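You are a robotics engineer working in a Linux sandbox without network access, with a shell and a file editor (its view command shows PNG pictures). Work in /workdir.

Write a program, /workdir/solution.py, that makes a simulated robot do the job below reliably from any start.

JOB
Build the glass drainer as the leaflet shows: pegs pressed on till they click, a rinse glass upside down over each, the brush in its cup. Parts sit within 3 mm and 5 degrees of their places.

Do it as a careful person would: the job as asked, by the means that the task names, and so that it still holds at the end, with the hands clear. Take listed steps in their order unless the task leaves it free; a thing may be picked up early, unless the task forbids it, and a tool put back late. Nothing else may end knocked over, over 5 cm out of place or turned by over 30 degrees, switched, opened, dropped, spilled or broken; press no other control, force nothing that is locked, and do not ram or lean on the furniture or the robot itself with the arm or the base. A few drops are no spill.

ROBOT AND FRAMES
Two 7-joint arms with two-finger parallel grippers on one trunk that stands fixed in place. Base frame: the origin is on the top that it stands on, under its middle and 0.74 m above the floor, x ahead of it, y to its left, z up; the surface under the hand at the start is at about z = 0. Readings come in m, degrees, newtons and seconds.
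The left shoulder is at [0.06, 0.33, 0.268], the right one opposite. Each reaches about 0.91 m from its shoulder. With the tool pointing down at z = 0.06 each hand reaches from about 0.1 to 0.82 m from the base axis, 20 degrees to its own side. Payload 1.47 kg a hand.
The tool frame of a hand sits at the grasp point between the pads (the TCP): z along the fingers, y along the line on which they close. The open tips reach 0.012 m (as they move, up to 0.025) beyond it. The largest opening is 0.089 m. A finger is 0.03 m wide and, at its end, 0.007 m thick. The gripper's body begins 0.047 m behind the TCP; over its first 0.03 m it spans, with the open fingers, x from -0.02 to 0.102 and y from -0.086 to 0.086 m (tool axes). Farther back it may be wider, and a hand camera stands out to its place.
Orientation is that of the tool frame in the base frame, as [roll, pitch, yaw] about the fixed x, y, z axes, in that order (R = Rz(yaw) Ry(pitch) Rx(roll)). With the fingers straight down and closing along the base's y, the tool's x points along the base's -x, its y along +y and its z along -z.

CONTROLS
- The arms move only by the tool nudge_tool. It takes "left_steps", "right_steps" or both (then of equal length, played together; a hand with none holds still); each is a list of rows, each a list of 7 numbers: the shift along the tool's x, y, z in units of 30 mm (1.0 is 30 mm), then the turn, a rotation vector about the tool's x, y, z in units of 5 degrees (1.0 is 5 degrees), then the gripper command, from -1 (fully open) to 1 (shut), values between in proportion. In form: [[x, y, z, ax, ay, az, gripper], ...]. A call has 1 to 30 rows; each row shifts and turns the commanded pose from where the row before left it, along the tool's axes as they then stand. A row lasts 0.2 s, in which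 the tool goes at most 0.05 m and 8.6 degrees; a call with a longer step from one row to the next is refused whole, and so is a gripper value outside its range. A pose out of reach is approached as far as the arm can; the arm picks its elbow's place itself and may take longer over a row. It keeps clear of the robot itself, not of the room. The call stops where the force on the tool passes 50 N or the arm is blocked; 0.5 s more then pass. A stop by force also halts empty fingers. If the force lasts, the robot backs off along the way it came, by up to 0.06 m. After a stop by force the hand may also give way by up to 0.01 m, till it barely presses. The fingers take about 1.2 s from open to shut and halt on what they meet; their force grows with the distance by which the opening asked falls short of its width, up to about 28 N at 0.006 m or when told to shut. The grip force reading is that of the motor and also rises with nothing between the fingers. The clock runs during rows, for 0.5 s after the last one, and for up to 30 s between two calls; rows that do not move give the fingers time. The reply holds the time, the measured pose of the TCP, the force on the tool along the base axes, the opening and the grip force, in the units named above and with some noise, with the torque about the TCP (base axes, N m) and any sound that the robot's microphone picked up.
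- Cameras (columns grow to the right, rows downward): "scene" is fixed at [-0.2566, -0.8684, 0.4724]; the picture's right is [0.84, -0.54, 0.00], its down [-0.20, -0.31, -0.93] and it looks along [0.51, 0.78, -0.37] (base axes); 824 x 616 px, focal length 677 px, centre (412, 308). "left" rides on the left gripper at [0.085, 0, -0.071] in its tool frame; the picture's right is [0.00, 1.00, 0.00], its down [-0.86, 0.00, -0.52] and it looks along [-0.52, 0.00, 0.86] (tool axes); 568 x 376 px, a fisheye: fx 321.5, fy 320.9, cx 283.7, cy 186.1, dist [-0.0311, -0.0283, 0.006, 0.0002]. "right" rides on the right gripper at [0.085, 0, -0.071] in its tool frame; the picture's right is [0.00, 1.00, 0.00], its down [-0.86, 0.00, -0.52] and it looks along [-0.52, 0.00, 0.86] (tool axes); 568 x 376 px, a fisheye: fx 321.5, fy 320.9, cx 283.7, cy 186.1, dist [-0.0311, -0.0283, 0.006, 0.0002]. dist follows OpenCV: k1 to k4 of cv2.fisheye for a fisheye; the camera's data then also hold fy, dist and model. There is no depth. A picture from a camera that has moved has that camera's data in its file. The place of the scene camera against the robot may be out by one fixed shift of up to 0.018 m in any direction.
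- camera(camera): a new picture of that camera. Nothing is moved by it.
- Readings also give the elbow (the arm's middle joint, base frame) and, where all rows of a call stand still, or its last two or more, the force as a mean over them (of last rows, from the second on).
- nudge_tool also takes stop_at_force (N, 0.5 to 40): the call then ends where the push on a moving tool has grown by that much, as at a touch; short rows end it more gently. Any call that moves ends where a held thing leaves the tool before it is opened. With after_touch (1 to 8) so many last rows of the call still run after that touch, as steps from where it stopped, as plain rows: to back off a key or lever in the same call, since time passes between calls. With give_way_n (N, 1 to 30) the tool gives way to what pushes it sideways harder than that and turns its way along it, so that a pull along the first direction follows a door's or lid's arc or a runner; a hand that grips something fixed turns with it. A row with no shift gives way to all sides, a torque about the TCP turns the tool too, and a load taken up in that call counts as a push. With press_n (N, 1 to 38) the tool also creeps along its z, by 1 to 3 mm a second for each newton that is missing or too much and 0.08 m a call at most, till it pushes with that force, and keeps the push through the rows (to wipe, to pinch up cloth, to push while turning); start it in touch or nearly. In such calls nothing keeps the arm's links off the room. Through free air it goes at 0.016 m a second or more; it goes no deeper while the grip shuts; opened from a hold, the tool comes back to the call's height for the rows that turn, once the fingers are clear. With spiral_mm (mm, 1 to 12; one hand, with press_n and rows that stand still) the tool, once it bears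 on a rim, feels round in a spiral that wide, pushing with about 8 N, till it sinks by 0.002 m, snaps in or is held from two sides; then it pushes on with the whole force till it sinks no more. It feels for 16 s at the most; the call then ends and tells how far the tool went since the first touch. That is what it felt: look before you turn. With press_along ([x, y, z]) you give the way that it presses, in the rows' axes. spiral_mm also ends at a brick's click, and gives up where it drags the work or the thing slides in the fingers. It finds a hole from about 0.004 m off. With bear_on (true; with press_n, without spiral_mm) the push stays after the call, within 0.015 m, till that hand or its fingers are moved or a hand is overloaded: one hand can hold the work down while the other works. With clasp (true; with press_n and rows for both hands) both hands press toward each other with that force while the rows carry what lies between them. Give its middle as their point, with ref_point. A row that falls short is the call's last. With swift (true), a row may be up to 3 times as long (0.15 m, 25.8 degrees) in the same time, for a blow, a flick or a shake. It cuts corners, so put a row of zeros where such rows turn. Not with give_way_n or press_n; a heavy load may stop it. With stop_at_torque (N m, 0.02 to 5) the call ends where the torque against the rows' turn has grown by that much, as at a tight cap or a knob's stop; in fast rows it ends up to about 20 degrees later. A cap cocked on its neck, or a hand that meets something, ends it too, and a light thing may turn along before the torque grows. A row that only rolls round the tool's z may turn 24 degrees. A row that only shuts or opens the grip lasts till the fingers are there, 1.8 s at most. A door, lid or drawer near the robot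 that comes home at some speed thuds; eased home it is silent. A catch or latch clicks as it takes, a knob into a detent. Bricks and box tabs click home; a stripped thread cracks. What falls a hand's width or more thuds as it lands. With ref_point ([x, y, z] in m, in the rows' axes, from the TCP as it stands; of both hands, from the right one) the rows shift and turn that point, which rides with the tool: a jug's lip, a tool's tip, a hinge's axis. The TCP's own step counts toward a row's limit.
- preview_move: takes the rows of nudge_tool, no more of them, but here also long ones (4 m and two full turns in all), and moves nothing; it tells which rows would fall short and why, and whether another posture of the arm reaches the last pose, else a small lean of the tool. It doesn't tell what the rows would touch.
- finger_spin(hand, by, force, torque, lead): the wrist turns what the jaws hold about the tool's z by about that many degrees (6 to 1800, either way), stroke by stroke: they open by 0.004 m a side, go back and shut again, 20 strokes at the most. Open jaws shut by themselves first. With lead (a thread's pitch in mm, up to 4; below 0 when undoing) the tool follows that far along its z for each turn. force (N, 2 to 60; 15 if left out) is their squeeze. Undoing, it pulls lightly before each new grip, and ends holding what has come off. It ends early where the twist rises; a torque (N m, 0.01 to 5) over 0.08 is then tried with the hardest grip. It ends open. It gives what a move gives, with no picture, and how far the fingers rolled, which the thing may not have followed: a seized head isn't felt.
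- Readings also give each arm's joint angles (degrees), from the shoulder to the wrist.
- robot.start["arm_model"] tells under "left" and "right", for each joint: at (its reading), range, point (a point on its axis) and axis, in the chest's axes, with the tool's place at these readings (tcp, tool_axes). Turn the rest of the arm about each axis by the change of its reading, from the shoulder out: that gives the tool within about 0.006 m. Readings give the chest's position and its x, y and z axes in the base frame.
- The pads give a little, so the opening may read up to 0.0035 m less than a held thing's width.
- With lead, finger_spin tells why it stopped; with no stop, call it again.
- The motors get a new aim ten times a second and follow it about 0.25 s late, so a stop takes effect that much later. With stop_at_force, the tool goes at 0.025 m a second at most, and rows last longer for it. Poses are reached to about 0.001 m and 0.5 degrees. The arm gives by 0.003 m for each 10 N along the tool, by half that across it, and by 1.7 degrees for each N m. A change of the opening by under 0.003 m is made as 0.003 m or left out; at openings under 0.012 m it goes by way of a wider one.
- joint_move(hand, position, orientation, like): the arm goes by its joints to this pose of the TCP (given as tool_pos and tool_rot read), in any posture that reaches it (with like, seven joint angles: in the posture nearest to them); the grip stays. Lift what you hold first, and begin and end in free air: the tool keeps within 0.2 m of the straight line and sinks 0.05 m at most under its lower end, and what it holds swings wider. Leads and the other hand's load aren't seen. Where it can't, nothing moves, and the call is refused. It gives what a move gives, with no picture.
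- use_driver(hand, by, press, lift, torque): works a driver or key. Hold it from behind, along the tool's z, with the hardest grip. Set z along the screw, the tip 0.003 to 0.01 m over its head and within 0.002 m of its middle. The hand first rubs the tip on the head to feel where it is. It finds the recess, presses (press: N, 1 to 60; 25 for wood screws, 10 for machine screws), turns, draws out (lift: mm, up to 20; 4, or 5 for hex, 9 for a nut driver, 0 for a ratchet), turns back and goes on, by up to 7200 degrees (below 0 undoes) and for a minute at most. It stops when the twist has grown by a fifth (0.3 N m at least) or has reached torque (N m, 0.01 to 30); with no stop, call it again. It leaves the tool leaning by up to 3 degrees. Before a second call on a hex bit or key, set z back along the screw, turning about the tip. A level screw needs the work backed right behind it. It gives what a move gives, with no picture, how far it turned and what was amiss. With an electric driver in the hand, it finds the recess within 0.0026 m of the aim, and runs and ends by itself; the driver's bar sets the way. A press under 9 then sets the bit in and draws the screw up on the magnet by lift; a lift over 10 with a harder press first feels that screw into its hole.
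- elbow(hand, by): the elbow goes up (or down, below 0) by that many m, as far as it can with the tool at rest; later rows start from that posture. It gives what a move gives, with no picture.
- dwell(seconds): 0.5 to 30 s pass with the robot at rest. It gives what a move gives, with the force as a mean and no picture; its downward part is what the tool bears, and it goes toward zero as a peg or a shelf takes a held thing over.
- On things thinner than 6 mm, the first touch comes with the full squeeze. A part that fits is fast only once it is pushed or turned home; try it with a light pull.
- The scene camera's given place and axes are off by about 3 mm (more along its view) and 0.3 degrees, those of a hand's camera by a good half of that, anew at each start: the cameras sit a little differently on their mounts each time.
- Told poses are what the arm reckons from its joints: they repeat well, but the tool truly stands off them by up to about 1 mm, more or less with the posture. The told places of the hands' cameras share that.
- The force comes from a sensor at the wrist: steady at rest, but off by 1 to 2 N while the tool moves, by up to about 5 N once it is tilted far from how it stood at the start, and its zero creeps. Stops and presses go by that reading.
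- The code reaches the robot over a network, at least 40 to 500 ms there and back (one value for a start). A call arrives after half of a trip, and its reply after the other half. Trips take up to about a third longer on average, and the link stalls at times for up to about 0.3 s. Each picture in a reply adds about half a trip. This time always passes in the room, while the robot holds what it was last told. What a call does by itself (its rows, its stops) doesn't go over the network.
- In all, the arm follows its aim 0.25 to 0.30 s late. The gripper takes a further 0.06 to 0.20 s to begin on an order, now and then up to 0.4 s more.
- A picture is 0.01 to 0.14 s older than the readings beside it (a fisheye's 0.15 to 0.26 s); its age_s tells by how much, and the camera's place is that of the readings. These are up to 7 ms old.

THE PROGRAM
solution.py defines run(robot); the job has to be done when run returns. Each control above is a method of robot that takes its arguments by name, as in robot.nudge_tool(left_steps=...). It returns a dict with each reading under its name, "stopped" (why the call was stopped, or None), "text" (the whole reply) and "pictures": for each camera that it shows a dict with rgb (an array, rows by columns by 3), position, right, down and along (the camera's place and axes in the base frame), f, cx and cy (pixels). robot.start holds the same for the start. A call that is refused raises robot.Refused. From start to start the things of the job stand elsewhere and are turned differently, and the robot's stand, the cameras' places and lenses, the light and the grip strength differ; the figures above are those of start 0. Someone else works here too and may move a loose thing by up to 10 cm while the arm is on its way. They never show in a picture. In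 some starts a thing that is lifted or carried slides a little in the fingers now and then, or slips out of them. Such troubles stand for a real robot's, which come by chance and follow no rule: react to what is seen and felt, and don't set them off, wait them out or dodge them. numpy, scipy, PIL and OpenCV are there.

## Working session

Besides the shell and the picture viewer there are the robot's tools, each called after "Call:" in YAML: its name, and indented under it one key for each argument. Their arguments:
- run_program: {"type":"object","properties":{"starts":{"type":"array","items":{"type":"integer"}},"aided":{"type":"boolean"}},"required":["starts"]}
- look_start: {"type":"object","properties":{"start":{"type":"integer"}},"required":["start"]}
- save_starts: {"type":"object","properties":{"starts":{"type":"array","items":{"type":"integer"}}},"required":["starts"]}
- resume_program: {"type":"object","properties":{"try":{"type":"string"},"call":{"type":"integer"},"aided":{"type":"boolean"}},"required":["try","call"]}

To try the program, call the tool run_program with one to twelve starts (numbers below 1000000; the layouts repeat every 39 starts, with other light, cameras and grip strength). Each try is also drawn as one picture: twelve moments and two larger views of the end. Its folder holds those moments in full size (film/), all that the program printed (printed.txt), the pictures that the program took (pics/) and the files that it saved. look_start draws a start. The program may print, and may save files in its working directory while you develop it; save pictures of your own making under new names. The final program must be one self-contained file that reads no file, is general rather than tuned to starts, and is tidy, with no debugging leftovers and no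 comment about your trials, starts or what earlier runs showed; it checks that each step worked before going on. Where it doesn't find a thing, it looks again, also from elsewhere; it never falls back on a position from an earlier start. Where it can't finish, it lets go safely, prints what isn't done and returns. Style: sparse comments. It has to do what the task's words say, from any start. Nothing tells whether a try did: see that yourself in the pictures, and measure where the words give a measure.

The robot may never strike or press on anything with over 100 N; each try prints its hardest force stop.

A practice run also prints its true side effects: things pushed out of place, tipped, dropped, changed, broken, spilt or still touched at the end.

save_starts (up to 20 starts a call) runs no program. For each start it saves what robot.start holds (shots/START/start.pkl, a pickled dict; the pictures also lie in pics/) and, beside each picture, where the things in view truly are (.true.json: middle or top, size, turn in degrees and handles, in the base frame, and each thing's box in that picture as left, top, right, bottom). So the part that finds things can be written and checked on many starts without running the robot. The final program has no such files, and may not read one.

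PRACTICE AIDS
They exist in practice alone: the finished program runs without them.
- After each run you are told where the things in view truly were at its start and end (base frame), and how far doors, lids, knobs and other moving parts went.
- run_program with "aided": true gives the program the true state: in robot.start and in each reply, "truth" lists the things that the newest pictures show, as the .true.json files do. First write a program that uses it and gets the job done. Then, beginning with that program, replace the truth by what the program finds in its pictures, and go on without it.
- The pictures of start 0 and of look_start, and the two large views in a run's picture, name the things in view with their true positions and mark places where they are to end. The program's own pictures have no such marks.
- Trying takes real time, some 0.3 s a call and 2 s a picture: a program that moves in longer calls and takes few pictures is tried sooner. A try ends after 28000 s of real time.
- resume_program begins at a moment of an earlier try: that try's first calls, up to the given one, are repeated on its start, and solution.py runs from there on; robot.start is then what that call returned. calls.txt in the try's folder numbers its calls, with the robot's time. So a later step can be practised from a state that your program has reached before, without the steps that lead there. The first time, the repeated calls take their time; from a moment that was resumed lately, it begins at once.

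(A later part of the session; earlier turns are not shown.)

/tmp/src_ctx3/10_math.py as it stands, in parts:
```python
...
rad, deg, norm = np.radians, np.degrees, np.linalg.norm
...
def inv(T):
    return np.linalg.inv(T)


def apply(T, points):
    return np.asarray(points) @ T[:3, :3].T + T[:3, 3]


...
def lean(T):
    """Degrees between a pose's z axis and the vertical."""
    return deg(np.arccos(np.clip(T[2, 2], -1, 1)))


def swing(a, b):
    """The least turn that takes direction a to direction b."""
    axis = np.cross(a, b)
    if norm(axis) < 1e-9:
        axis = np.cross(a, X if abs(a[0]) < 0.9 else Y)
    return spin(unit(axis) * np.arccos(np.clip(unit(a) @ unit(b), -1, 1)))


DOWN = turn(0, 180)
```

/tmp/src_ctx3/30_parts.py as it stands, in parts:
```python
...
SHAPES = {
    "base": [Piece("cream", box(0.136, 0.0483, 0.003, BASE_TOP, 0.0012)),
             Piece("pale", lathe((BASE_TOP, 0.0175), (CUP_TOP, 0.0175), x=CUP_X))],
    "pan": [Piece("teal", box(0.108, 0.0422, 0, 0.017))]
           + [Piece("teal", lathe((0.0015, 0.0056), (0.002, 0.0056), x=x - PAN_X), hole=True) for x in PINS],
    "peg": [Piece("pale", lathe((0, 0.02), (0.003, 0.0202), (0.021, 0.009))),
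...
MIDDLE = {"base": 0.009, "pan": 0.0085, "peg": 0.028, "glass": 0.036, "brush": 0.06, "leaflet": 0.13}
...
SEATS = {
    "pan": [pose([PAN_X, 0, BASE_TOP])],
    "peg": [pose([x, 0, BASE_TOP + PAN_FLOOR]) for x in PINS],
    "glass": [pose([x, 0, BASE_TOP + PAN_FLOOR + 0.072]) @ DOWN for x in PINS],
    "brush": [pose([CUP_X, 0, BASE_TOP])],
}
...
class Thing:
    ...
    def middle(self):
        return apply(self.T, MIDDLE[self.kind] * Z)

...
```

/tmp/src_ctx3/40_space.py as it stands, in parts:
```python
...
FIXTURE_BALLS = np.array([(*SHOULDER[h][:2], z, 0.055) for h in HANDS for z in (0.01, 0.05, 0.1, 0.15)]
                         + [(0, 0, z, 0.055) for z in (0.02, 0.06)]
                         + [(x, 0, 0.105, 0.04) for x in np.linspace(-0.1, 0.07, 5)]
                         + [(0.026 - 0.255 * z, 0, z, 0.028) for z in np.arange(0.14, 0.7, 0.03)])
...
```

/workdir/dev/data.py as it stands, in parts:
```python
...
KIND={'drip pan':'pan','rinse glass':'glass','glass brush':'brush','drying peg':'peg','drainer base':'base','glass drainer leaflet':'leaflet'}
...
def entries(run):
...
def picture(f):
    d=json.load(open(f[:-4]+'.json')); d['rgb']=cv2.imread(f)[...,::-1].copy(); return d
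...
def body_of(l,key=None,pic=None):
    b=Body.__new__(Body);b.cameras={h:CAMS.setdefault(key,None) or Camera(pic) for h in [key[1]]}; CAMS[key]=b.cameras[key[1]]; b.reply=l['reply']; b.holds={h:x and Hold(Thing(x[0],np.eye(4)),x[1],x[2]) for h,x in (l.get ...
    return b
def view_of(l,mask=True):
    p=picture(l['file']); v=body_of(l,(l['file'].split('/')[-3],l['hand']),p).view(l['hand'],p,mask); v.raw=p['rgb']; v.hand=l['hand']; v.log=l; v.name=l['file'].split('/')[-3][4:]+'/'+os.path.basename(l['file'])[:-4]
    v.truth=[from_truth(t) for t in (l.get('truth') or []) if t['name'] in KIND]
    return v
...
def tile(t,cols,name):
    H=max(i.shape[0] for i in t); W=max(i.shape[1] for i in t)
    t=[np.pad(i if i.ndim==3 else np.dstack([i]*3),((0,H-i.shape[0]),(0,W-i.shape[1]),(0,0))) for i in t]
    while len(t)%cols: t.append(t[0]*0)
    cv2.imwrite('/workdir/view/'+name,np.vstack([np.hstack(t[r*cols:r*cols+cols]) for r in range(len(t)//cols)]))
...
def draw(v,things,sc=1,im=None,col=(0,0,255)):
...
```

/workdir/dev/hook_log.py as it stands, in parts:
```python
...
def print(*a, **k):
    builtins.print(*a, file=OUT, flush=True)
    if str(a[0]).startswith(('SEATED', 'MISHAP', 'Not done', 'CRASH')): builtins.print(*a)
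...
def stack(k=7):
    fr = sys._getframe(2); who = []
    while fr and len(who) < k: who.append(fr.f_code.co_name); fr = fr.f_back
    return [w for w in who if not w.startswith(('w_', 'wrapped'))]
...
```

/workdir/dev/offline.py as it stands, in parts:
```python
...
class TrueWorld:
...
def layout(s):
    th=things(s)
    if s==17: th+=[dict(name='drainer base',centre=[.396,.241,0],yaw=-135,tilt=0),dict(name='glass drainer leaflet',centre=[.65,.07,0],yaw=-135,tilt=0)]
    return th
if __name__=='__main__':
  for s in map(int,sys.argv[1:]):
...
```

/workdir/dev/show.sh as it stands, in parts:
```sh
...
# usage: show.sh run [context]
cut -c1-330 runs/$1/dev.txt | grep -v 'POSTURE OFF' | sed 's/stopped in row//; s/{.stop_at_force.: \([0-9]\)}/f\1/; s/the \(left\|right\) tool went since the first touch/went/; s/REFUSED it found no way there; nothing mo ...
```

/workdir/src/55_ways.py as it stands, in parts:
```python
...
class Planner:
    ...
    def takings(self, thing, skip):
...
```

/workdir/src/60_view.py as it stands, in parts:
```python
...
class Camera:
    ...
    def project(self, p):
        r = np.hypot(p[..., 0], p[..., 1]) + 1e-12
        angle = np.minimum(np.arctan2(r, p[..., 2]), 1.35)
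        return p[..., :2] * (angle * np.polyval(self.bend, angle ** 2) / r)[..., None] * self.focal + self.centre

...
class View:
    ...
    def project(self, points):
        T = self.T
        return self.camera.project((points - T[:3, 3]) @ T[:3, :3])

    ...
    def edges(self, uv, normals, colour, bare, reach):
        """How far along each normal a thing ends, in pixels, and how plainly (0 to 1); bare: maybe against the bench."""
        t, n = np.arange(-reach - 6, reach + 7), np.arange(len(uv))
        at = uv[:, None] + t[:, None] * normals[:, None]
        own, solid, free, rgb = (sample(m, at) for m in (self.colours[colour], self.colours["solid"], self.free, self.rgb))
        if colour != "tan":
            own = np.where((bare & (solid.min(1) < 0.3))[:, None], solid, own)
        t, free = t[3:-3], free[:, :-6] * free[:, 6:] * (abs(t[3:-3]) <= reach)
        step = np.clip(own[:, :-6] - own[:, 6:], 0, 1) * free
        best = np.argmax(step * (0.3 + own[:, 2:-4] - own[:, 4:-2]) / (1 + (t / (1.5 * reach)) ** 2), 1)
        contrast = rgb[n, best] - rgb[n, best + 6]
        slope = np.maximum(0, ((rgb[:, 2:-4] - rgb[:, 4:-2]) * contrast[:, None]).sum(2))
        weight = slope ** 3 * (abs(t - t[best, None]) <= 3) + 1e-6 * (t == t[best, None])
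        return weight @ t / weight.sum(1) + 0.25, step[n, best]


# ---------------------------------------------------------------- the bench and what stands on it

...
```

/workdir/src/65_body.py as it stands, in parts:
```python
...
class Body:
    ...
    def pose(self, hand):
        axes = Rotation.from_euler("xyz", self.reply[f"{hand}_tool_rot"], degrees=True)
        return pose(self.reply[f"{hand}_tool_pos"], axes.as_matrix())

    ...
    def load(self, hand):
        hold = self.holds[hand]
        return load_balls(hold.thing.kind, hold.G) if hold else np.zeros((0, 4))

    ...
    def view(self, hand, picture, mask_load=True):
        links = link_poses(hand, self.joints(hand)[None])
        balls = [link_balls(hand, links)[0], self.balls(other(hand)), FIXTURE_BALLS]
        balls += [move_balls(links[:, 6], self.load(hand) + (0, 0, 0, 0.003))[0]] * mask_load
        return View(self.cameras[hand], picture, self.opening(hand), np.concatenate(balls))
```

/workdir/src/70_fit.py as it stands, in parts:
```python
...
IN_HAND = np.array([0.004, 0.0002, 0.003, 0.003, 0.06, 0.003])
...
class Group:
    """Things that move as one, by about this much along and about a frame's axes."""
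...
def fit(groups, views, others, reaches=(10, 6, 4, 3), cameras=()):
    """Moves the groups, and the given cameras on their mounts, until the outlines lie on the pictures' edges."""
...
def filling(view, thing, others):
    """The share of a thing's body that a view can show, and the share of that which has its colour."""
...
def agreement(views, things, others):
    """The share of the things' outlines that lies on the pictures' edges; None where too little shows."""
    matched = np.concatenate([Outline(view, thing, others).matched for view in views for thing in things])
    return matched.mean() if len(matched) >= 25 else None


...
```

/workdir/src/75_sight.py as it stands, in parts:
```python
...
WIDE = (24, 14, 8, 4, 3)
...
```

Call:
resume_program:
  try: "015_start29"
  call: 94
  aided: true

```text
start 29: the program ran to its end; ended at 240 s after 44 calls; force stops 0; side effects: dr pan is still touched; picture: runs/017_start29/film.png
truly, at the start (base frame, m): drip pan middle [0.055, -0.143, 0.009], turned -155.0 degrees; rinse glass middle [0.759, -0.306, 0.036], turned 100.0 degrees; rinse glass middle [0.387, -0.461, 0.036], turned -93.0 degrees; rinse glass middle [0.471, -0.537, 0.036], turned 140.0 degrees; glass brush middle [0.539, -0.396, 0.06], turned -61.0 degrees; drying peg middle [0.444, -0.113, 0.014], turned 36.0 degrees; drying peg middle [0.293, -0.337, 0.014], turned -80.0 degrees; drying peg middle [0.282, -0.009, 0.014], turned 63.0 degrees; glass drainer leaflet middle [0.588, -0.005, 0.133], turned -54.0 degrees; drainer base middle [0.396, -0.241, 0.024], turned -45.0 degrees
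truly, at the end (base frame, m): drip pan middle [0.382, -0.223, 0.061], turned 135.0 degrees; rinse glass middle [0.759, -0.306, 0.036], turned 100.0 degrees; rinse glass middle [0.387, -0.461, 0.036], turned -93.0 degrees; rinse glass middle [0.471, -0.537, 0.036], turned 140.0 degrees; glass brush middle [0.539, -0.396, 0.06], turned -61.0 degrees; drying peg middle [0.444, -0.113, 0.014], turned 36.0 degrees; drying peg middle [0.293, -0.337, 0.014], turned -80.0 degrees; drying peg middle [0.282, -0.009, 0.014], turned 63.0 degrees; drainer base middle [0.396, -0.241, 0.024], turned -45.0 degrees; glass drainer leaflet middle [0.588, -0.005, 0.133], turned -54.0 degrees
SEATED 0 calls 42 pictures 0 wall 141 cpu 1
```

```bash
cd /workdir; cut -c1-230 runs/017_start29/dev.txt | sed 's/stopped in row//; s/{.stop_at_force.: \([0-9.]*\)}/f\1/; s/nudge l MAIN<<module>//'
```

```text
[[ 0.7108 -0.7034 -0.      0.3807]
 [-0.7034 -0.7108 -0.     -0.2257]
 [ 0.      0.     -1.      0.098 ]
 [ 0.      0.      0.      1.    ]]
    [(' pan', [0.38, -0.226, 0.085], 135.0, 0), ('base', [0.396, -0.241, 0.024], -45.0, 0)]
#3 t163   p[0.3808, -0.2264, 0.0727] F[0.1, 0.0, -0.3] w0.084 
#4 t167  f1.5 p[0.3808, -0.2267, 0.0639] F[-0.1, 0.5, 0.2] w0.084  15 (left hand): touch
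    [(' pan', [0.38, -0.226, 0.051], 135.0, 0), ('base', [0.396, -0.241, 0.024], -45.0, 0)]
#7 t172  {'press_n': 6} p[0.3811, -0.2264, 0.0433] F[-1.4, 2.8, 3.9] w0.084 
    [(' pan', [0.381, -0.226, 0.031], 135.0, 0), ('base', [0.396, -0.241, 0.024], -45.0, 0)]
#10 t178  {'press_n': 12} p[0.3811, -0.2265, 0.0428] F[-4.1, 7.5, 10.7] w0.084 
    [(' pan', [0.381, -0.226, 0.031], 135.0, 0), ('base', [0.396, -0.241, 0.024], -45.0, 0)]
#13 t180   p[0.381, -0.2257, 0.0734] F[0.0, -0.1, -0.4] w0.084 
0 0
#14 t182   p[0.3807, -0.2258, 0.0731] F[-0.1, 0.1, -0.6] w0.084 
#15 t187  f1.5 p[0.3802, -0.2255, 0.0576] F[-0.1, 0.2, -0.5] w0.084 
#16 t188   p[0.3803, -0.2258, 0.073] F[-0.3, 0.3, -0.9] w0.084 
0.001 0
#17 t189   p[0.3816, -0.2261, 0.0734] F[-0.1, 0.1, -0.5] w0.084 
#18 t193  f1.5 p[0.3816, -0.2263, 0.0629] F[-0.7, 0.9, 0.1] w0.084  17 (left hand): touch
#19 t194   p[0.3813, -0.2261, 0.0731] F[-0.2, 0.1, -0.8] w0.084 
-0.001 0
#20 t195   p[0.3803, -0.2258, 0.0735] F[0.1, 0.6, -0.9] w0.084 
#21 t200  f1.5 p[0.38, -0.225, 0.0573] F[-0.2, 0.3, -0.8] w0.084 
#22 t201   p[0.3802, -0.2254, 0.0729] F[-0.3, 0.2, -0.9] w0.084 
0 0.001
#23 t202   p[0.3804, -0.2262, 0.0722] F[-0.3, 0.2, -0.9] w0.084 
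#24 t206  f1.5 p[0.3804, -0.226, 0.0631] F[-0.1, 0.2, -0.7] w0.084  17 (left hand): touch
#25 t207   p[0.3799, -0.2265, 0.0731] F[-0.2, 0.2, -0.8] w0.084 
0 -0.001
#26 t208   p[0.3808, -0.2253, 0.073] F[-0.3, 0.2, -0.9] w0.084 
#27 t213  f1.5 p[0.3807, -0.2251, 0.057] F[-0.1, 0.1, -0.7] w0.084 
#28 t214   p[0.3819, -0.2248, 0.0727] F[-0.3, 0.4, -1.1] w0.084 
0.002 0
#29 t215   p[0.3814, -0.2274, 0.0741] F[0.0, 0.4, -1.1] w0.084 
#30 t219  f1.5 p[0.3821, -0.2282, 0.0647] F[-0.1, 0.3, -0.4] w0.084  16 (left hand): touch
#31 t220   p[0.3823, -0.2258, 0.0726] F[-0.1, 0.1, -1.0] w0.084 
-0.002 0
#32 t221   p[0.3792, -0.2252, 0.0742] F[-0.2, 0.5, -1.0] w0.084 
#33 t225  f1.5 p[0.3792, -0.2251, 0.0637] F[0.5, -0.3, -0.1] w0.084  16 (left hand): touch
#34 t226   p[0.379, -0.2239, 0.0727] F[-0.3, 0.3, -1.0] w0.084 
0 0.002
#35 t227   p[0.379, -0.2274, 0.0733] F[-0.3, 0.1, -0.9] w0.084 
#36 t231  f1.5 p[0.3794, -0.2278, 0.0649] F[-0.1, 0.3, -0.2] w0.084  16 (left hand): touch
#37 t232   p[0.3791, -0.2264, 0.0728] F[-0.2, 0.4, -0.9] w0.084 
0 -0.002
#38 t233   p[0.3827, -0.2248, 0.0728] F[0.1, 0.2, -1.0] w0.084 
#39 t238  f1.5 p[0.3821, -0.2252, 0.0629] F[-0.6, 0.0, -0.1] w0.084  17 (left hand): touch
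#40 t239   p[0.3821, -0.2233, 0.0724] F[-0.3, 0.2, -0.7] w0.084 
    [(' pan', [0.382, -0.223, 0.061], 135.0, 0), ('base', [0.396, -0.241, 0.024], -45.0, 0)]
SEATED 0 calls 42 pictures 0 wall 141 cpu 1
```

```bash
cd /workdir; python3 - <<'E'
f='dev/data.py'; s=open(f).read()
s=s.replace("    v.truth=[from_truth","    if 'cams' in l: v.camera.error=l['cams'][l['hand']][0]\n    v.truth=[from_truth")
s=s.replace("    p=picture(l['file']); v=body_of(l,(l['file'].split('/')[-3],l['hand']),p).view(l['hand'],p,mask);","    p=picture(l['file']); b=body_of(l,(l['file'].split('/')[-3],l['hand']),p)\n    if 'cams' in l: b.cameras[l['hand']].error=l['cams'][l['hand']][0]; b.cameras[l['hand']].tones=list(l['cams'][l['hand']][1])\n    v=b.view(l['hand'],p,mask); v.body=b;")
s+='''
def things_of(l):
    out=[]
    for k,T,seat in l['things']: t=Thing(k,T); t.seat=seat; out.append(t)
    return out
def held(v):
    h=v.body.holds[v.hand]; return Thing(h.thing.kind,v.body.pose(v.hand)@inv(h.G))
'''
open(f,'w').write(s)
E
cat > /tmp/a.py <<'E'
import sys; sys.path.insert(0,'/workdir/dev')
from data import *
ims=[]
for r,ns in (('015_start2',(518,528)),('015_start29',(673,))):
  for l in entries(r):
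    if l['n'] in ns:
        v=view_of(l,False); t=held(v); th=things_of(l)
        im=draw(v,[t],3); fit([Group([t],v.body.pose(v.hand),IN_HAND)],[v],th,(6,4,3)); im=draw(v,[t],3,im,(0,255,0))
        ims.append(im[150:1050,560:1150])
tile(ims,3,'t.jpg')
E
python3 /tmp/a.py
```

```text
(no output)
```

View /workdir/view/t.jpg

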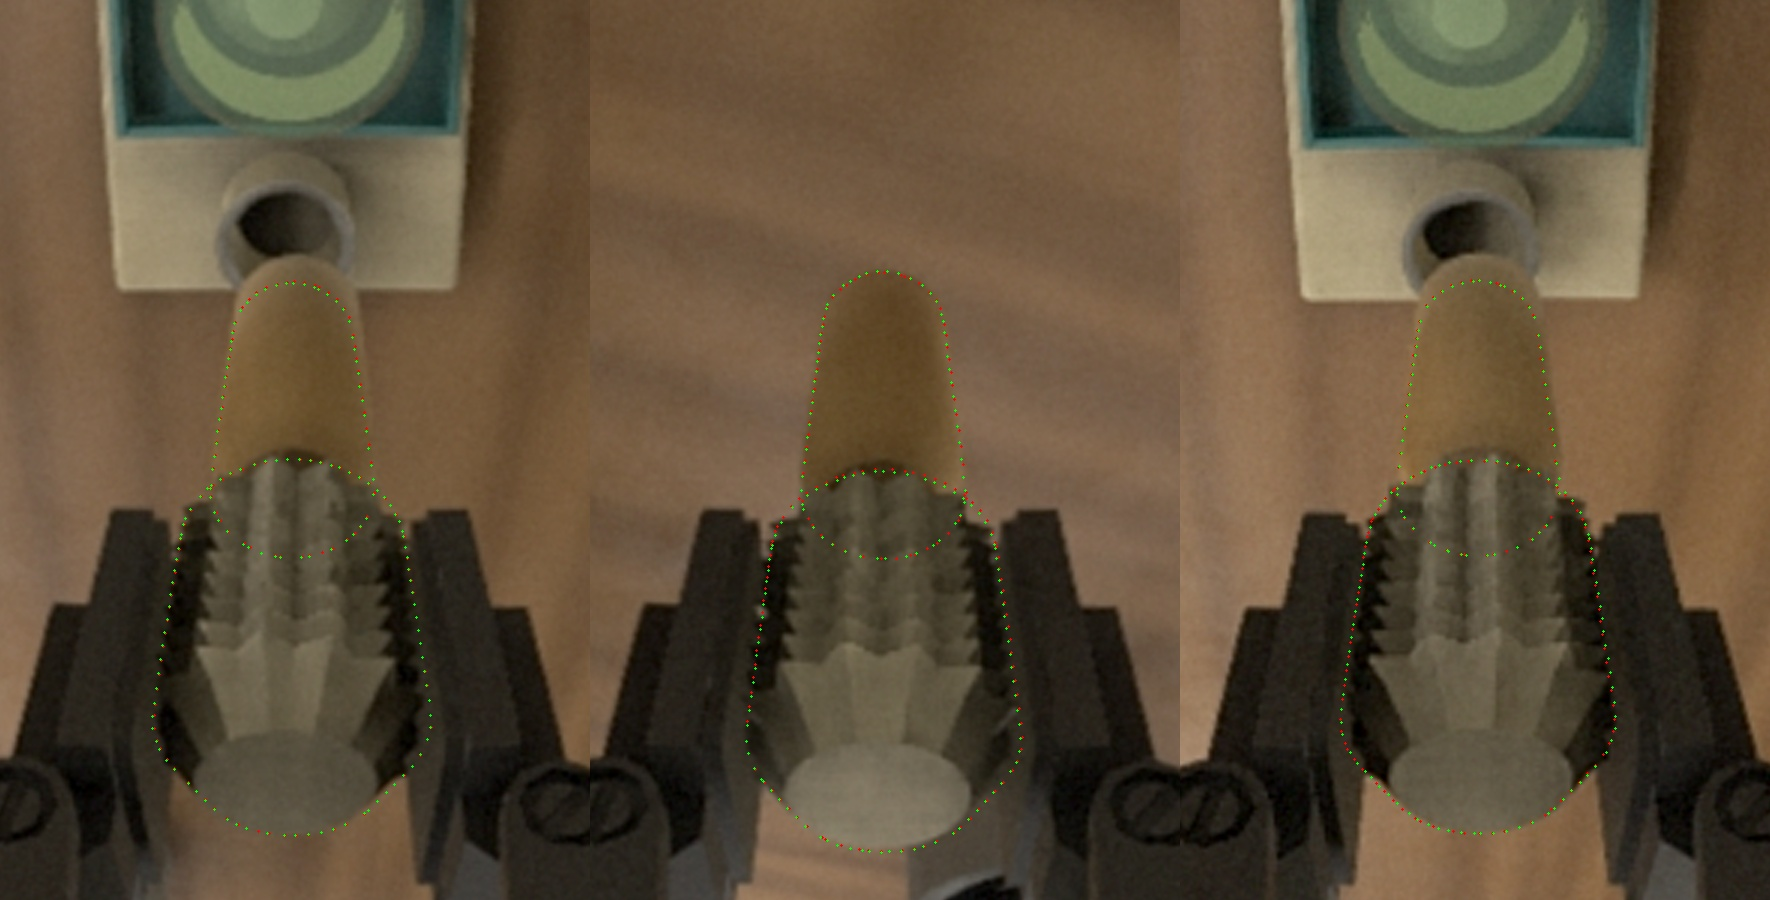

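```bash
cd /workdir; cat > dev/brush.py <<'E'
import sys; sys.path.insert(0,'/workdir/dev')
from data import *
import glob
def tr(v,t):
    c=[o for o in v.log['truth'] or [] if KIND.get(o['name'])==t.kind]
    return min(c,key=lambda o:norm(o['centre']-t.middle)) if c else None
for r in sorted(os.path.basename(p) for p in glob.glob('/workdir/runs/015*')):
  for l in entries(r):
    h=l['holds'][l['hand']]
    if h and h[0]=='brush':
        v=view_of(l,False); t=held(v); th=things_of(l); o=tr(v,t); tool=v.body.pose(v.hand)
        t.T=pose(o['centre']-t.middle)@pose(t.middle)@swing(t.T[:3,2],Z)@pose(-t.middle)@t.T
        fit([Group([t],tool,IN_HAND)],[v],th,(6,4,3))
        print(r,l['n'],'hand',((t.middle-o['centre'])@tool[:3,:3]*1000).round(1),'tilt %.1f'%lean(t.T),o['tilt'],'%.2f'%agreement([v],[t],th))
    elif not h:
        for t in things_of(l):
            if t.kind=='brush' and t.seat is None and 'confirm' in l['who'] and norm(t.middle-l['reply'][l['hand']+'_tool_pos'])<.16:
                v=view_of(l); th=[x for x in things_of(l) if x.kind!='brush']; o=tr(v,t)
                fit([Group([t])],[v],th); print(r,l['n'],'    bench',((t.middle-o['centre'])@v.body.pose(v.hand)[:3,:3]*1000).round(1))
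E
python3 dev/brush.py > /tmp/b0.txt; python3 - <<'E'
def sub(f,a,b):
    s=open(f).read(); assert s.count(a)==1,(f,a,s.count(a)); open(f,'w').write(s.replace(a,b))
f='/workdir/src/60_view.py'
sub(f,'''        if colour != "tan":
            own = np.where((bare & (solid.min(1) < 0.3))[:, None], solid, own)
        t, free = t[3:-3], free[:, :-6] * free[:, 6:] * (abs(t[3:-3]) <= reach)
        step = np.clip(own[:, :-6] - own[:, 6:], 0, 1) * free
        best = np.argmax(step * (0.3 + own[:, 2:-4] - own[:, 4:-2]) / (1 + (t / (1.5 * reach)) ** 2), 1)
''','''        t, free = t[3:-3], free[:, :-6] * free[:, 6:] * (abs(t[3:-3]) <= reach)
        if colour == "tan":
            change = np.log(rgb[:, 1:-5] + 3) - np.log(rgb[:, 5:-1] + 3)
            sharp = norm(change - 0.7 * change.mean(2, keepdims=True), axis=2) / 0.1
            step = np.minimum(sharp, 1) * free
        else:
            own = np.where((bare & (solid.min(1) < 0.3))[:, None], solid, own)
            step, sharp = np.clip(own[:, :-6] - own[:, 6:], 0, 1) * free, 0.3 + own[:, 2:-4] - own[:, 4:-2]
        best = np.argmax(step * sharp / (1 + (t / (1.5 * reach)) ** 2), 1)
''')
E
python3 dev/brush.py > /tmp/b1.txt; paste /tmp/b0.txt <(cut -d' ' -f3- /tmp/b1.txt) | cut -c10-
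```

```text
0 361     bench [-2.2  2.2  0. ]	    bench [-2.1  2.1  0. ]
0 364     bench [-5.1  2.6  0. ]	    bench [-3.8  2.2  0. ]
0 412     bench [-2.9  1.1  0.8]	    bench [-2.8  1.   0.7]
0 415     bench [-4.2  2.9  1.1]	    bench [-0.7 -1.1  0.2]
0 459     bench [-1.1  1.8  0. ]	    bench [-0.6  1.7 -0. ]
0 462     bench [-1.7  1.7 -0. ]	    bench [-1.7  1.6 -0. ]
0 469 hand [-3.5  0.2  0.8] tilt 1.3 1 0.66	hand [ 1.3  0.2 -0.6] tilt 1.0 1 0.67
2 137     bench [-1.   2.3  0. ]	    bench [-1.1  3.7 -0. ]
2 192     bench [1.2 1.7 0. ]	    bench [1.1 1.6 0. ]
2 266     bench [-1.5 -0.3 -0. ]	    bench [-1.5 -0.3 -0. ]
2 301     bench [-1.9 -0.1 -0. ]	    bench [-1.5 -0.4 -0. ]
2 506     bench [ 1. -1. -0.]	    bench [ 1.3 -0.9 -0. ]
2 509     bench [ 0.4 -0.9 -0. ]	    bench [ 0.5 -0.8 -0. ]
2 518 hand [-3.8 -0.2  0. ] tilt 2.6 1 0.74	hand [ 0.5 -0.1 -0.9] tilt 1.2 1 0.80
2 528 hand [ 1.  -0.1 -1.6] tilt 1.3 1 0.78	hand [ 0.7 -0.2 -1.1] tilt 2.0 1 0.87
2 547     bench [ 0.2 -0.6 -0. ]	    bench [ 0.5 -0.7 -0. ]
2 550     bench [-0.1 -0.6 -0. ]	    bench [ 0.2 -0.7  0. ]
2 558     bench [-0.7 -1.4  0. ]	    bench [-0.6 -1.4  0. ]
2 561     bench [-1.2 -0.7  0. ]	    bench [-1.1 -0.7  0. ]
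2 569 hand [-2.7 -0.1 -0. ] tilt 2.1 0 0.78	hand [ 1.5 -0.2 -1. ] tilt 1.3 0 0.87
2 578 hand [-1.  -0.1 -0.6] tilt 0.5 3 0.83	hand [-0.9 -0.1 -0.6] tilt 0.7 3 0.87
2 595     bench [-0.5 -0.6 -0. ]	    bench [-0.5 -0.6 -0. ]
2 598     bench [-0.6 -0.9 -0. ]	    bench [-0.6 -1.  -0. ]
2 607 hand [-2.3 -0.1  0.2] tilt 2.7 1 0.89	hand [ 0.4 -0.1  0.7] tilt 1.6 1 0.87
2 617 hand [ 0.3 -0.2 -0.5] tilt 1.7 2 0.88	hand [ 0.5 -0.2 -0.5] tilt 2.0 2 0.90
2 634     bench [ 0.  -1.5  0. ]	    bench [-0.2 -1.6  0. ]
2 637     bench [-0.6 -1.1  0. ]	    bench [-0.6 -1.1  0. ]
2 646 hand [-2.9 -0.1 -0.1] tilt 2.5 0 0.83	hand [ 0.3 -0.2 -0.1] tilt 1.5 0 0.88
2 656 hand [ 0.3 -0.2  0.6] tilt 0.5 2 0.72	hand [ 1.6 -0.2  0.3] tilt 1.7 2 0.75
2 673     bench [-0.1 -1.5  0. ]	    bench [-0.2 -1.6  0. ]
2 676     bench [-0.6 -1.7 -0. ]	    bench [-0.6 -1.7 -0. ]
2 685 hand [-3.1 -0.1  0. ] tilt 2.5 1 0.81	hand [ 0.4 -0.2 -0.3] tilt 1.4 1 0.85
20 420     bench [ 1.2 -0.4  0. ]	    bench [ 1.1 -0.4  0. ]
20 423     bench [ 0.4 -0.8  0. ]	    bench [ 0.4 -0.9  0. ]
20 431 hand [ 1.  -0.1 -0.3] tilt 1.1 0 0.86	hand [ 1.8 -0.1 -0.8] tilt 1.0 0 0.93
29 660     bench [-0.4 -0.3  0. ]	    bench [-0.1 -0.3  0. ]
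29 663     bench [-0.7 -0.  -0. ]	    bench [-0.5 -0.1 -0. ]
29 673 hand [-2.6  0.2  0.2] tilt 1.9 1 0.84	hand [0.4 0.2 0.3] tilt 1.8 1 0.90
29 684 hand [-0.8  0.1 -0.7] tilt 1.7 4 0.83	hand [-0.7  0.1 -0.9] tilt 1.7 4 0.88
29 702     bench [-0.5  0.5  0. ]	    bench [-0.2  0.6  0. ]
29 705     bench [-0.7  0.6  0. ]	    bench [-0.5  0.8  0. ]
29 723     bench [-0.6  0.3 -0. ]	    bench [-0.8  0.1 -0. ]
29 726     bench [-1.2  0.1 -0. ]	    bench [-1.2  0.1 -0. ]
29 735 hand [-4.2  0.2 -0.4] tilt 2.9 0 0.93	hand [-0.6  0.1 -0.4] tilt 1.4 0 0.90
29 745 hand [-1.7 -0.  -0.9] tilt 0.2 3 0.78	hand [-1.6 -0.  -0.8] tilt 0.2 3 0.84
29 763     bench [-0.3 -0.2 -0. ]	    bench [-0.2 -0.2  0. ]
29 766     bench [-1.   0.2  0. ]	    bench [-1.1  0.3  0. ]
29 784     bench [ 0.3  0.4 -0. ]	    bench [ 0.2  0.4 -0. ]
29 787     bench [-0.5  0.4  0. ]	    bench [-0.3  0.4  0. ]
29 796 hand [ 0.3  0.1 -0.1] tilt 0.6 0 0.86	hand [ 1.1  0.2 -0.5] tilt 0.9 0 0.93
```

```bash
cd /workdir; grep -h POSTURE runs/015_start29/dev.txt | cut -c1-200 | tail -22;  sed -n '457,468p' runs/015_start29/calls.txt; grep REFUSED runs/015_start0/dev.txt | cut -c1-400; python3 - <<'E'
import pickle
L=pickle.load(open('/workdir/runs/015_start2/log.pkl','rb'))
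for l in L:
    if 395<=l['n']<=404: print(l['n'],l['who'][:3],l['reply']['right_joint angles'],l['reply']['right_tool_pos'],l['reply']['right_tool_rot'],l['reply']['left_joint angles'])
E
```

```text
#49 POSTURE OFF 0.018 [[-99.0, -59.0, -13.0, 51.0, -36.0, 129.0, -130.0], [-95.0, -60.0, -14.0, 52.0, -36.0, 131.0, -127.0]]
#129 POSTURE OFF 0.015 [[158.0, -31.0, -11.0, 105.0, -3.0, 144.0, 3.0], [151.0, -30.0, -8.0, 105.0, -2.0, 144.0, -1.0]]
#633 POSTURE OFF 0.013 [[-88.0, -28.0, 13.0, 47.0, 41.0, 114.0, -102.0], [-82.0, -28.0, 8.0, 47.0, 40.0, 113.0, -100.0]]
457 838.0 s nudge_tool
458 840.3 s nudge_tool
459 841.9 s nudge_tool
460 846.0 s joint_move
461 847.7 s joint_move
462 849.4 s joint_move
463 851.4 s joint_move
464 853.0 s joint_move
465 854.4 s joint_move
466 855.6 s dwell
467 855.8 s camera
468 857.3 s nudge_tool
#426 REFUSED it found no way there; nothing moved {'hand': 'right', 'position': [0.306, -0.155, 0.259], 'orientation': [-56.054, -6.076, 44.929], 'like': [4.221, 36.854, -5.197, 121.685, 54.433, 140.698, -78.581]} [[25.4, -43.4, 45.4, 144.1, 15.0, 32.6, 14.3], [1.4, 8.3, -1.4, 103.6, 27.0, 125.1, -112.0]]
#427 REFUSED it found no way there; nothing moved {'hand': 'right', 'position': [0.306, -0.155, 0.259], 'orientation': [-56.054, -6.076, 44.929], 'like': [4.221, 36.854, -5.197, 121.685, 54.433, 140.698, -78.581]} [[25.4, -43.4, 45.4, 144.1, 15.0, 32.6, 14.3], [1.5, 22.6, -1.7, 112.7, 40.5, 132.7, -95.0]]
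395 ['snap', 'confirm', 'take'] [73.5, 33.0, 3.2, 88.5, 11.2, 47.8, -48.2] [0.1884, 0.3162, 0.1483] [-179.9, -15.2, 117.5] [51.5, -19.9, -0.9, 84.9, -0.6, 110.1, -13.9]
398 ['snap', 'confirm', 'take'] [73.2, 36.0, 4.3, 89.2, 10.7, 44.2, -50.6] [0.1842, 0.3196, 0.115] [179.6, -15.0, 120.1] [51.5, -19.9, -0.9, 84.9, -0.6, 110.1, -13.9]
404 ['snap', 'look', 'recover'] [67.0, 27.6, 7.5, 89.1, 14.6, 50.6, -38.6] [0.2056, 0.3085, 0.2034] [-173.9, -19.2, 102.8] [51.5, -19.9, -0.9, 84.9, -0.6, 110.1, -13.9]
```

```bash
cd /workdir; cat > dev/top.py <<'E'
def top(things,name=None,centre=(.3,0),sc=700,size=800,extra=()):
    im=np.full((size,size,3),235,np.uint8)
    P=lambda p: np.round(np.stack([size/2-(p[...,1]-centre[1])*sc,size/2-(p[...,0]-centre[0])*sc],-1)).astype(np.int32)
    col=dict(pale=(150,150,150),cream=(150,210,220),teal=(140,140,0),green=(60,190,60),tan=(40,120,190),solid=(200,200,200))
    for t in sorted(things,key=lambda t:t.middle[2]):
        for p in SHAPES[t.kind]: cv2.fillConvexPoly(im,cv2.convexHull(P(apply(t.T,p.points))),col[p.colour])
    for b in FIXTURE_BALLS: cv2.circle(im,tuple(P(b[:3]).tolist()),int(b[3]*sc),(60,60,60),1)
    for b in extra: cv2.circle(im,tuple(P(b[:3]).tolist()),int(b[3]*sc),(0,0,255),1)
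    if name: cv2.imwrite('/workdir/view/'+name,im)
    return im
E
cat > /tmp/a.py <<'E'
import sys; sys.argv=sys.argv[:1]
exec(open('/workdir/dev/offline.py').read().replace("__name__=='__main__'","0")); exec(open('/workdir/dev/top.py').read())
ims=[]
for s in (7,16):
    w=TrueWorld(layout(s)); pl=Planner(w); ims.append(top(w.things,centre=(.3,.2),sc=900))
    for t in w.things:
        if t.kind in('peg','glass'):
            tk=pl.takings(t,()); print(s,t.kind,t.middle.round(3),[(x.hand[0],round(lean(x.pick.T@DOWN)),round(float(x.cost),1)) for x in tk[:4]])
cv2.imwrite('/workdir/view/t.jpg',np.hstack(ims))
E
python3 /tmp/a.py
```

```text
7 glass [ 0.033 -0.204  0.036] [('l', 15, 0.8), ('l', 0, 1.0), ('l', 15, 1.1), ('l', 30, 1.8)]
7 glass [ 0.082 -0.092  0.036] [('l', 0, 0.3), ('l', 15, 0.8), ('l', 15, 0.8), ('r', 0, 1.3)]
7 peg [0.366 0.149 0.014] [('r', 15, 1.1), ('l', 15, 1.2), ('l', 15, 1.2), ('r', 0, 1.2)]
7 peg [0.531 0.379 0.014] [('l', 0, 0.0), ('l', 0, 0.2), ('l', 15, 0.3), ('l', 25, 0.4)]
7 peg [0.15  0.248 0.014] []
16 glass [0.213 0.287 0.036] [('r', 0, 0.0), ('r', 15, 0.8), ('r', 15, 0.8), ('r', 30, 1.5)]
16 glass [ 0.105 -0.158  0.036] [('l', 0, 0.0), ('l', 15, 0.8), ('l', 15, 0.8), ('r', 15, 1.3)]
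16 glass [0.266 0.003 0.036] [('r', 0, 0.0), ('l', 0, 0.0), ('l', 15, 0.8), ('r', 15, 0.8)]
16 peg [0.531 0.391 0.014] [('l', 0, 0.0), ('l', 0, 0.2), ('l', 15, 0.3), ('l', 25, 0.4)]
16 peg [0.348 0.109 0.014] [('r', 0, 0.0), ('r', 0, 0.1), ('l', 0, 0.1), ('l', 0, 0.2)]
16 peg [0.156 0.198 0.014] []
```

View /workdir/view/t.jpg

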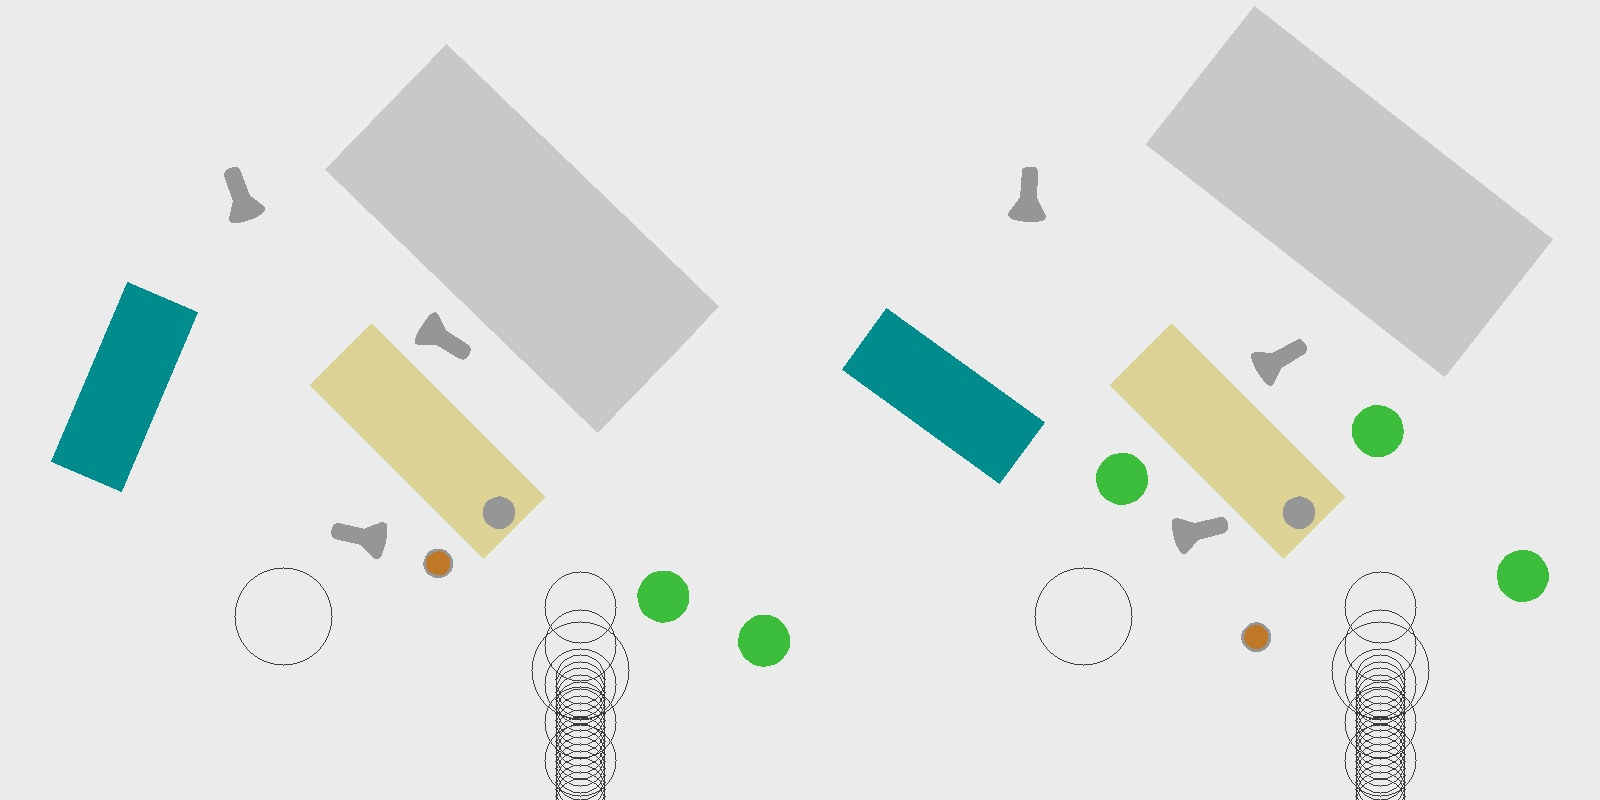

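```bash
cd /workdir; cat > dev/insp.py <<'E'
import sys; sys.path.insert(0,'/workdir/dev')
from data import *
import glob
def tr(v,t):
    c=[o for o in v.log['truth'] or [] if KIND.get(o['name'])==t.kind]
    return min(c,key=lambda o:norm(o['centre']-t.middle)) if c else None
ims=[]
for r in sorted(os.path.basename(p) for a in sys.argv[1:] for p in glob.glob(f'/workdir/runs/{a}*')):
  L=entries(r); i=0
  while i<len(L):
    j=i
    while j<len(L) and 'inspect' in L[j]['who'] and 'seat' in L[j]['who']: j+=1
    if j>i:
        V=[view_of(l) for l in L[i:j]]; th=things_of(L[i]); asm=[t for t in th if t.kind=='base']+[t for t in th if t.seat is not None]; t=asm[-1]; B=asm[0]
        fit([Group(asm)],V,th,WIDE); seat=t.T.copy(); m0=agreement(V,[t],th); o=tr(V[-1],t)
        ref=[x for x in asm if x.kind=='peg' and x.seat==t.seat] if t.kind=='glass' else []
        true=(np.array(o['centre'])-tr(V[-1],ref[0])['centre'])@B.T[:3,:3]*1000 if ref else np.zeros(3)
        if t.kind=='glass' and len(ims)<6:
            for v in V[:2]:
                c=v.project(t.middle).astype(int); ims.append(np.pad(draw(v,asm,3),((300,300),(300,300),(0,0)))[c[1]*3+50:c[1]*3+550,c[0]*3+50:c[0]*3+550])
        fl=[np.round(filling(v,t,th),2).tolist() for v in V]
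        fit([Group(asm[:-1]),Group([t],play=np.array([.01,.01,.0,0,0,.1*(t.kind=='pan')]))],V,th,(10,6,4,3))
        d=(t.middle-apply(B.T@SEATS[t.kind][t.seat],MIDDLE[t.kind]*Z))@B.T[:3,:3]*1000
        print(r[4:],L[i]['n'],t.kind,len(V),'match %.2f>%.2f'%(m0 or -1,agreement(V,[t],th) or -1),'off',d.round(1)[:2],*(['true',true[:2].round(1)] if ref else []),fl)
    i=j+1
tile(ims,3,'t.jpg')
E
python3 dev/insp.py 015
```

```text
start0 76 pan 2 match 0.82>0.85 off [-2.1 -1. ] [[1.0, 0.95], [1.0, 0.86]]
start0 135 peg 2 match 0.89>0.91 off [ 0.5 -0.7] [[0.7, 0.98], [0.7, 0.83]]
start0 214 peg 2 match 0.87>0.90 off [ 0.4 -0.8] [[0.7, 0.9], [0.7, 0.84]]
start0 301 peg 2 match -1.00>-1.00 off [ 0.6 -0.7] [[0.61, 0.81], [0.66, 0.99]]
start0 349 glass 2 match 0.85>0.87 off [ 0.8 -0.7] true [ 1. -0.] [[0.56, 0.92], [0.56, 0.86]]
start0 400 glass 2 match 0.82>0.85 off [0.5 0.8] true [0. 1.] [[0.56, 0.95], [0.56, 0.61]]
start0 451 glass 2 match 0.80>0.80 off [-0.2 -0.5] true [0. 0.] [[0.56, 0.93], [0.56, 0.82]]
start0 477 brush 2 match 0.74>0.74 off [-0.3 -0.1] [[0.59, 1.0], [0.47, 0.95]]
start2 96 pan 2 match 0.92>0.93 off [0.4 0.3] [[1.0, 0.96], [1.0, 0.92]]
start2 154 peg 2 match 0.92>0.96 off [ 0.7 -0.4] [[0.7, 0.95], [0.7, 0.88]]
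start2 208 peg 2 match 0.91>0.92 off [-0.1 -0.3] [[0.7, 0.94], [0.7, 0.81]]
start2 290 peg 2 match 0.93>0.95 off [ 0.3 -0.5] [[0.7, 0.99], [0.7, 0.91]]
start2 337 glass 2 match 0.83>0.86 off [0.7 0.7] true [0.7 0.7] [[0.56, 0.99], [0.56, 0.72]]
start2 384 glass 2 match 0.79>0.85 off [-0.9  0.5] true [-1.4  1.4] [[0.53, 0.99], [0.56, 0.75]]
start2 498 glass 2 match 0.77>0.78 off [-1.2 -0.6] true [-0.7 -0.7] [[0.56, 1.0], [0.56, 0.6]]
start2 693 brush 2 match 0.80>0.84 off [-1.  -1.3] [[1.0, 1.0], [0.66, 1.0]]
start20 80 pan 2 match 0.95>0.95 off [ 0.2 -0. ] [[1.0, 0.95], [1.0, 0.97]]
start20 140 peg 2 match 0.83>0.87 off [-0.3 -0.9] [[0.7, 1.0], [0.7, 0.94]]
start20 200 peg 2 match 0.88>0.92 off [ 0.3 -0.6] [[0.7, 0.95], [0.7, 0.94]]
start20 259 peg 2 match 0.98>0.98 off [-0. -0.] [[0.7, 0.95], [0.7, 0.99]]
start20 311 glass 2 match 0.81>0.85 off [ 1.1 -0.1] true [1.4 0. ] [[0.56, 1.0], [0.56, 1.0]]
start20 361 glass 2 match 0.79>0.88 off [-0.1  1.2] true [-0.7  0.7] [[0.56, 1.0], [0.56, 0.81]]
start20 407 glass 2 match 0.86>0.85 off [-0.5  0.6] true [0.7 0.7] [[0.53, 1.0], [0.56, 0.71]]
start20 439 brush 2 match 0.69>0.69 off [-1.8 -0.3] [[1.0, 1.0], [0.25, 1.0]]
start29 158 pan 2 match 0.92>0.93 off [0.7 1. ] [[1.0, 0.95], [1.0, 0.97]]
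start29 244 peg 2 match 0.87>0.95 off [-0.1 -1. ] [[0.7, 0.87], [0.7, 0.8]]
start29 307 peg 2 match 0.82>0.91 off [ 0.1 -1.2] [[0.7, 0.91], [0.7, 0.77]]
start29 389 peg 2 match -1.00>-1.00 off [-0.3 -0.3] [[0.44, 0.82], [0.47, 0.97]]
start29 441 glass 2 match 0.80>0.83 off [1.  0.2] true [0.7 0.7] [[0.5, 1.0], [0.56, 0.65]]
start29 603 glass 2 match 0.80>0.81 off [-0.2  0.8] true [0. 0.] [[0.56, 0.98], [0.56, 0.98]]
start29 649 glass 2 match 0.74>0.91 off [-2.4  0.9] true [-1.4  0. ] [[0.56, 1.0], [0.56, 0.98]]
start29 804 brush 2 match 0.72>0.74 off [ 0.4 -0.3] [[1.0, 1.0], [0.78, 1.0]]
```

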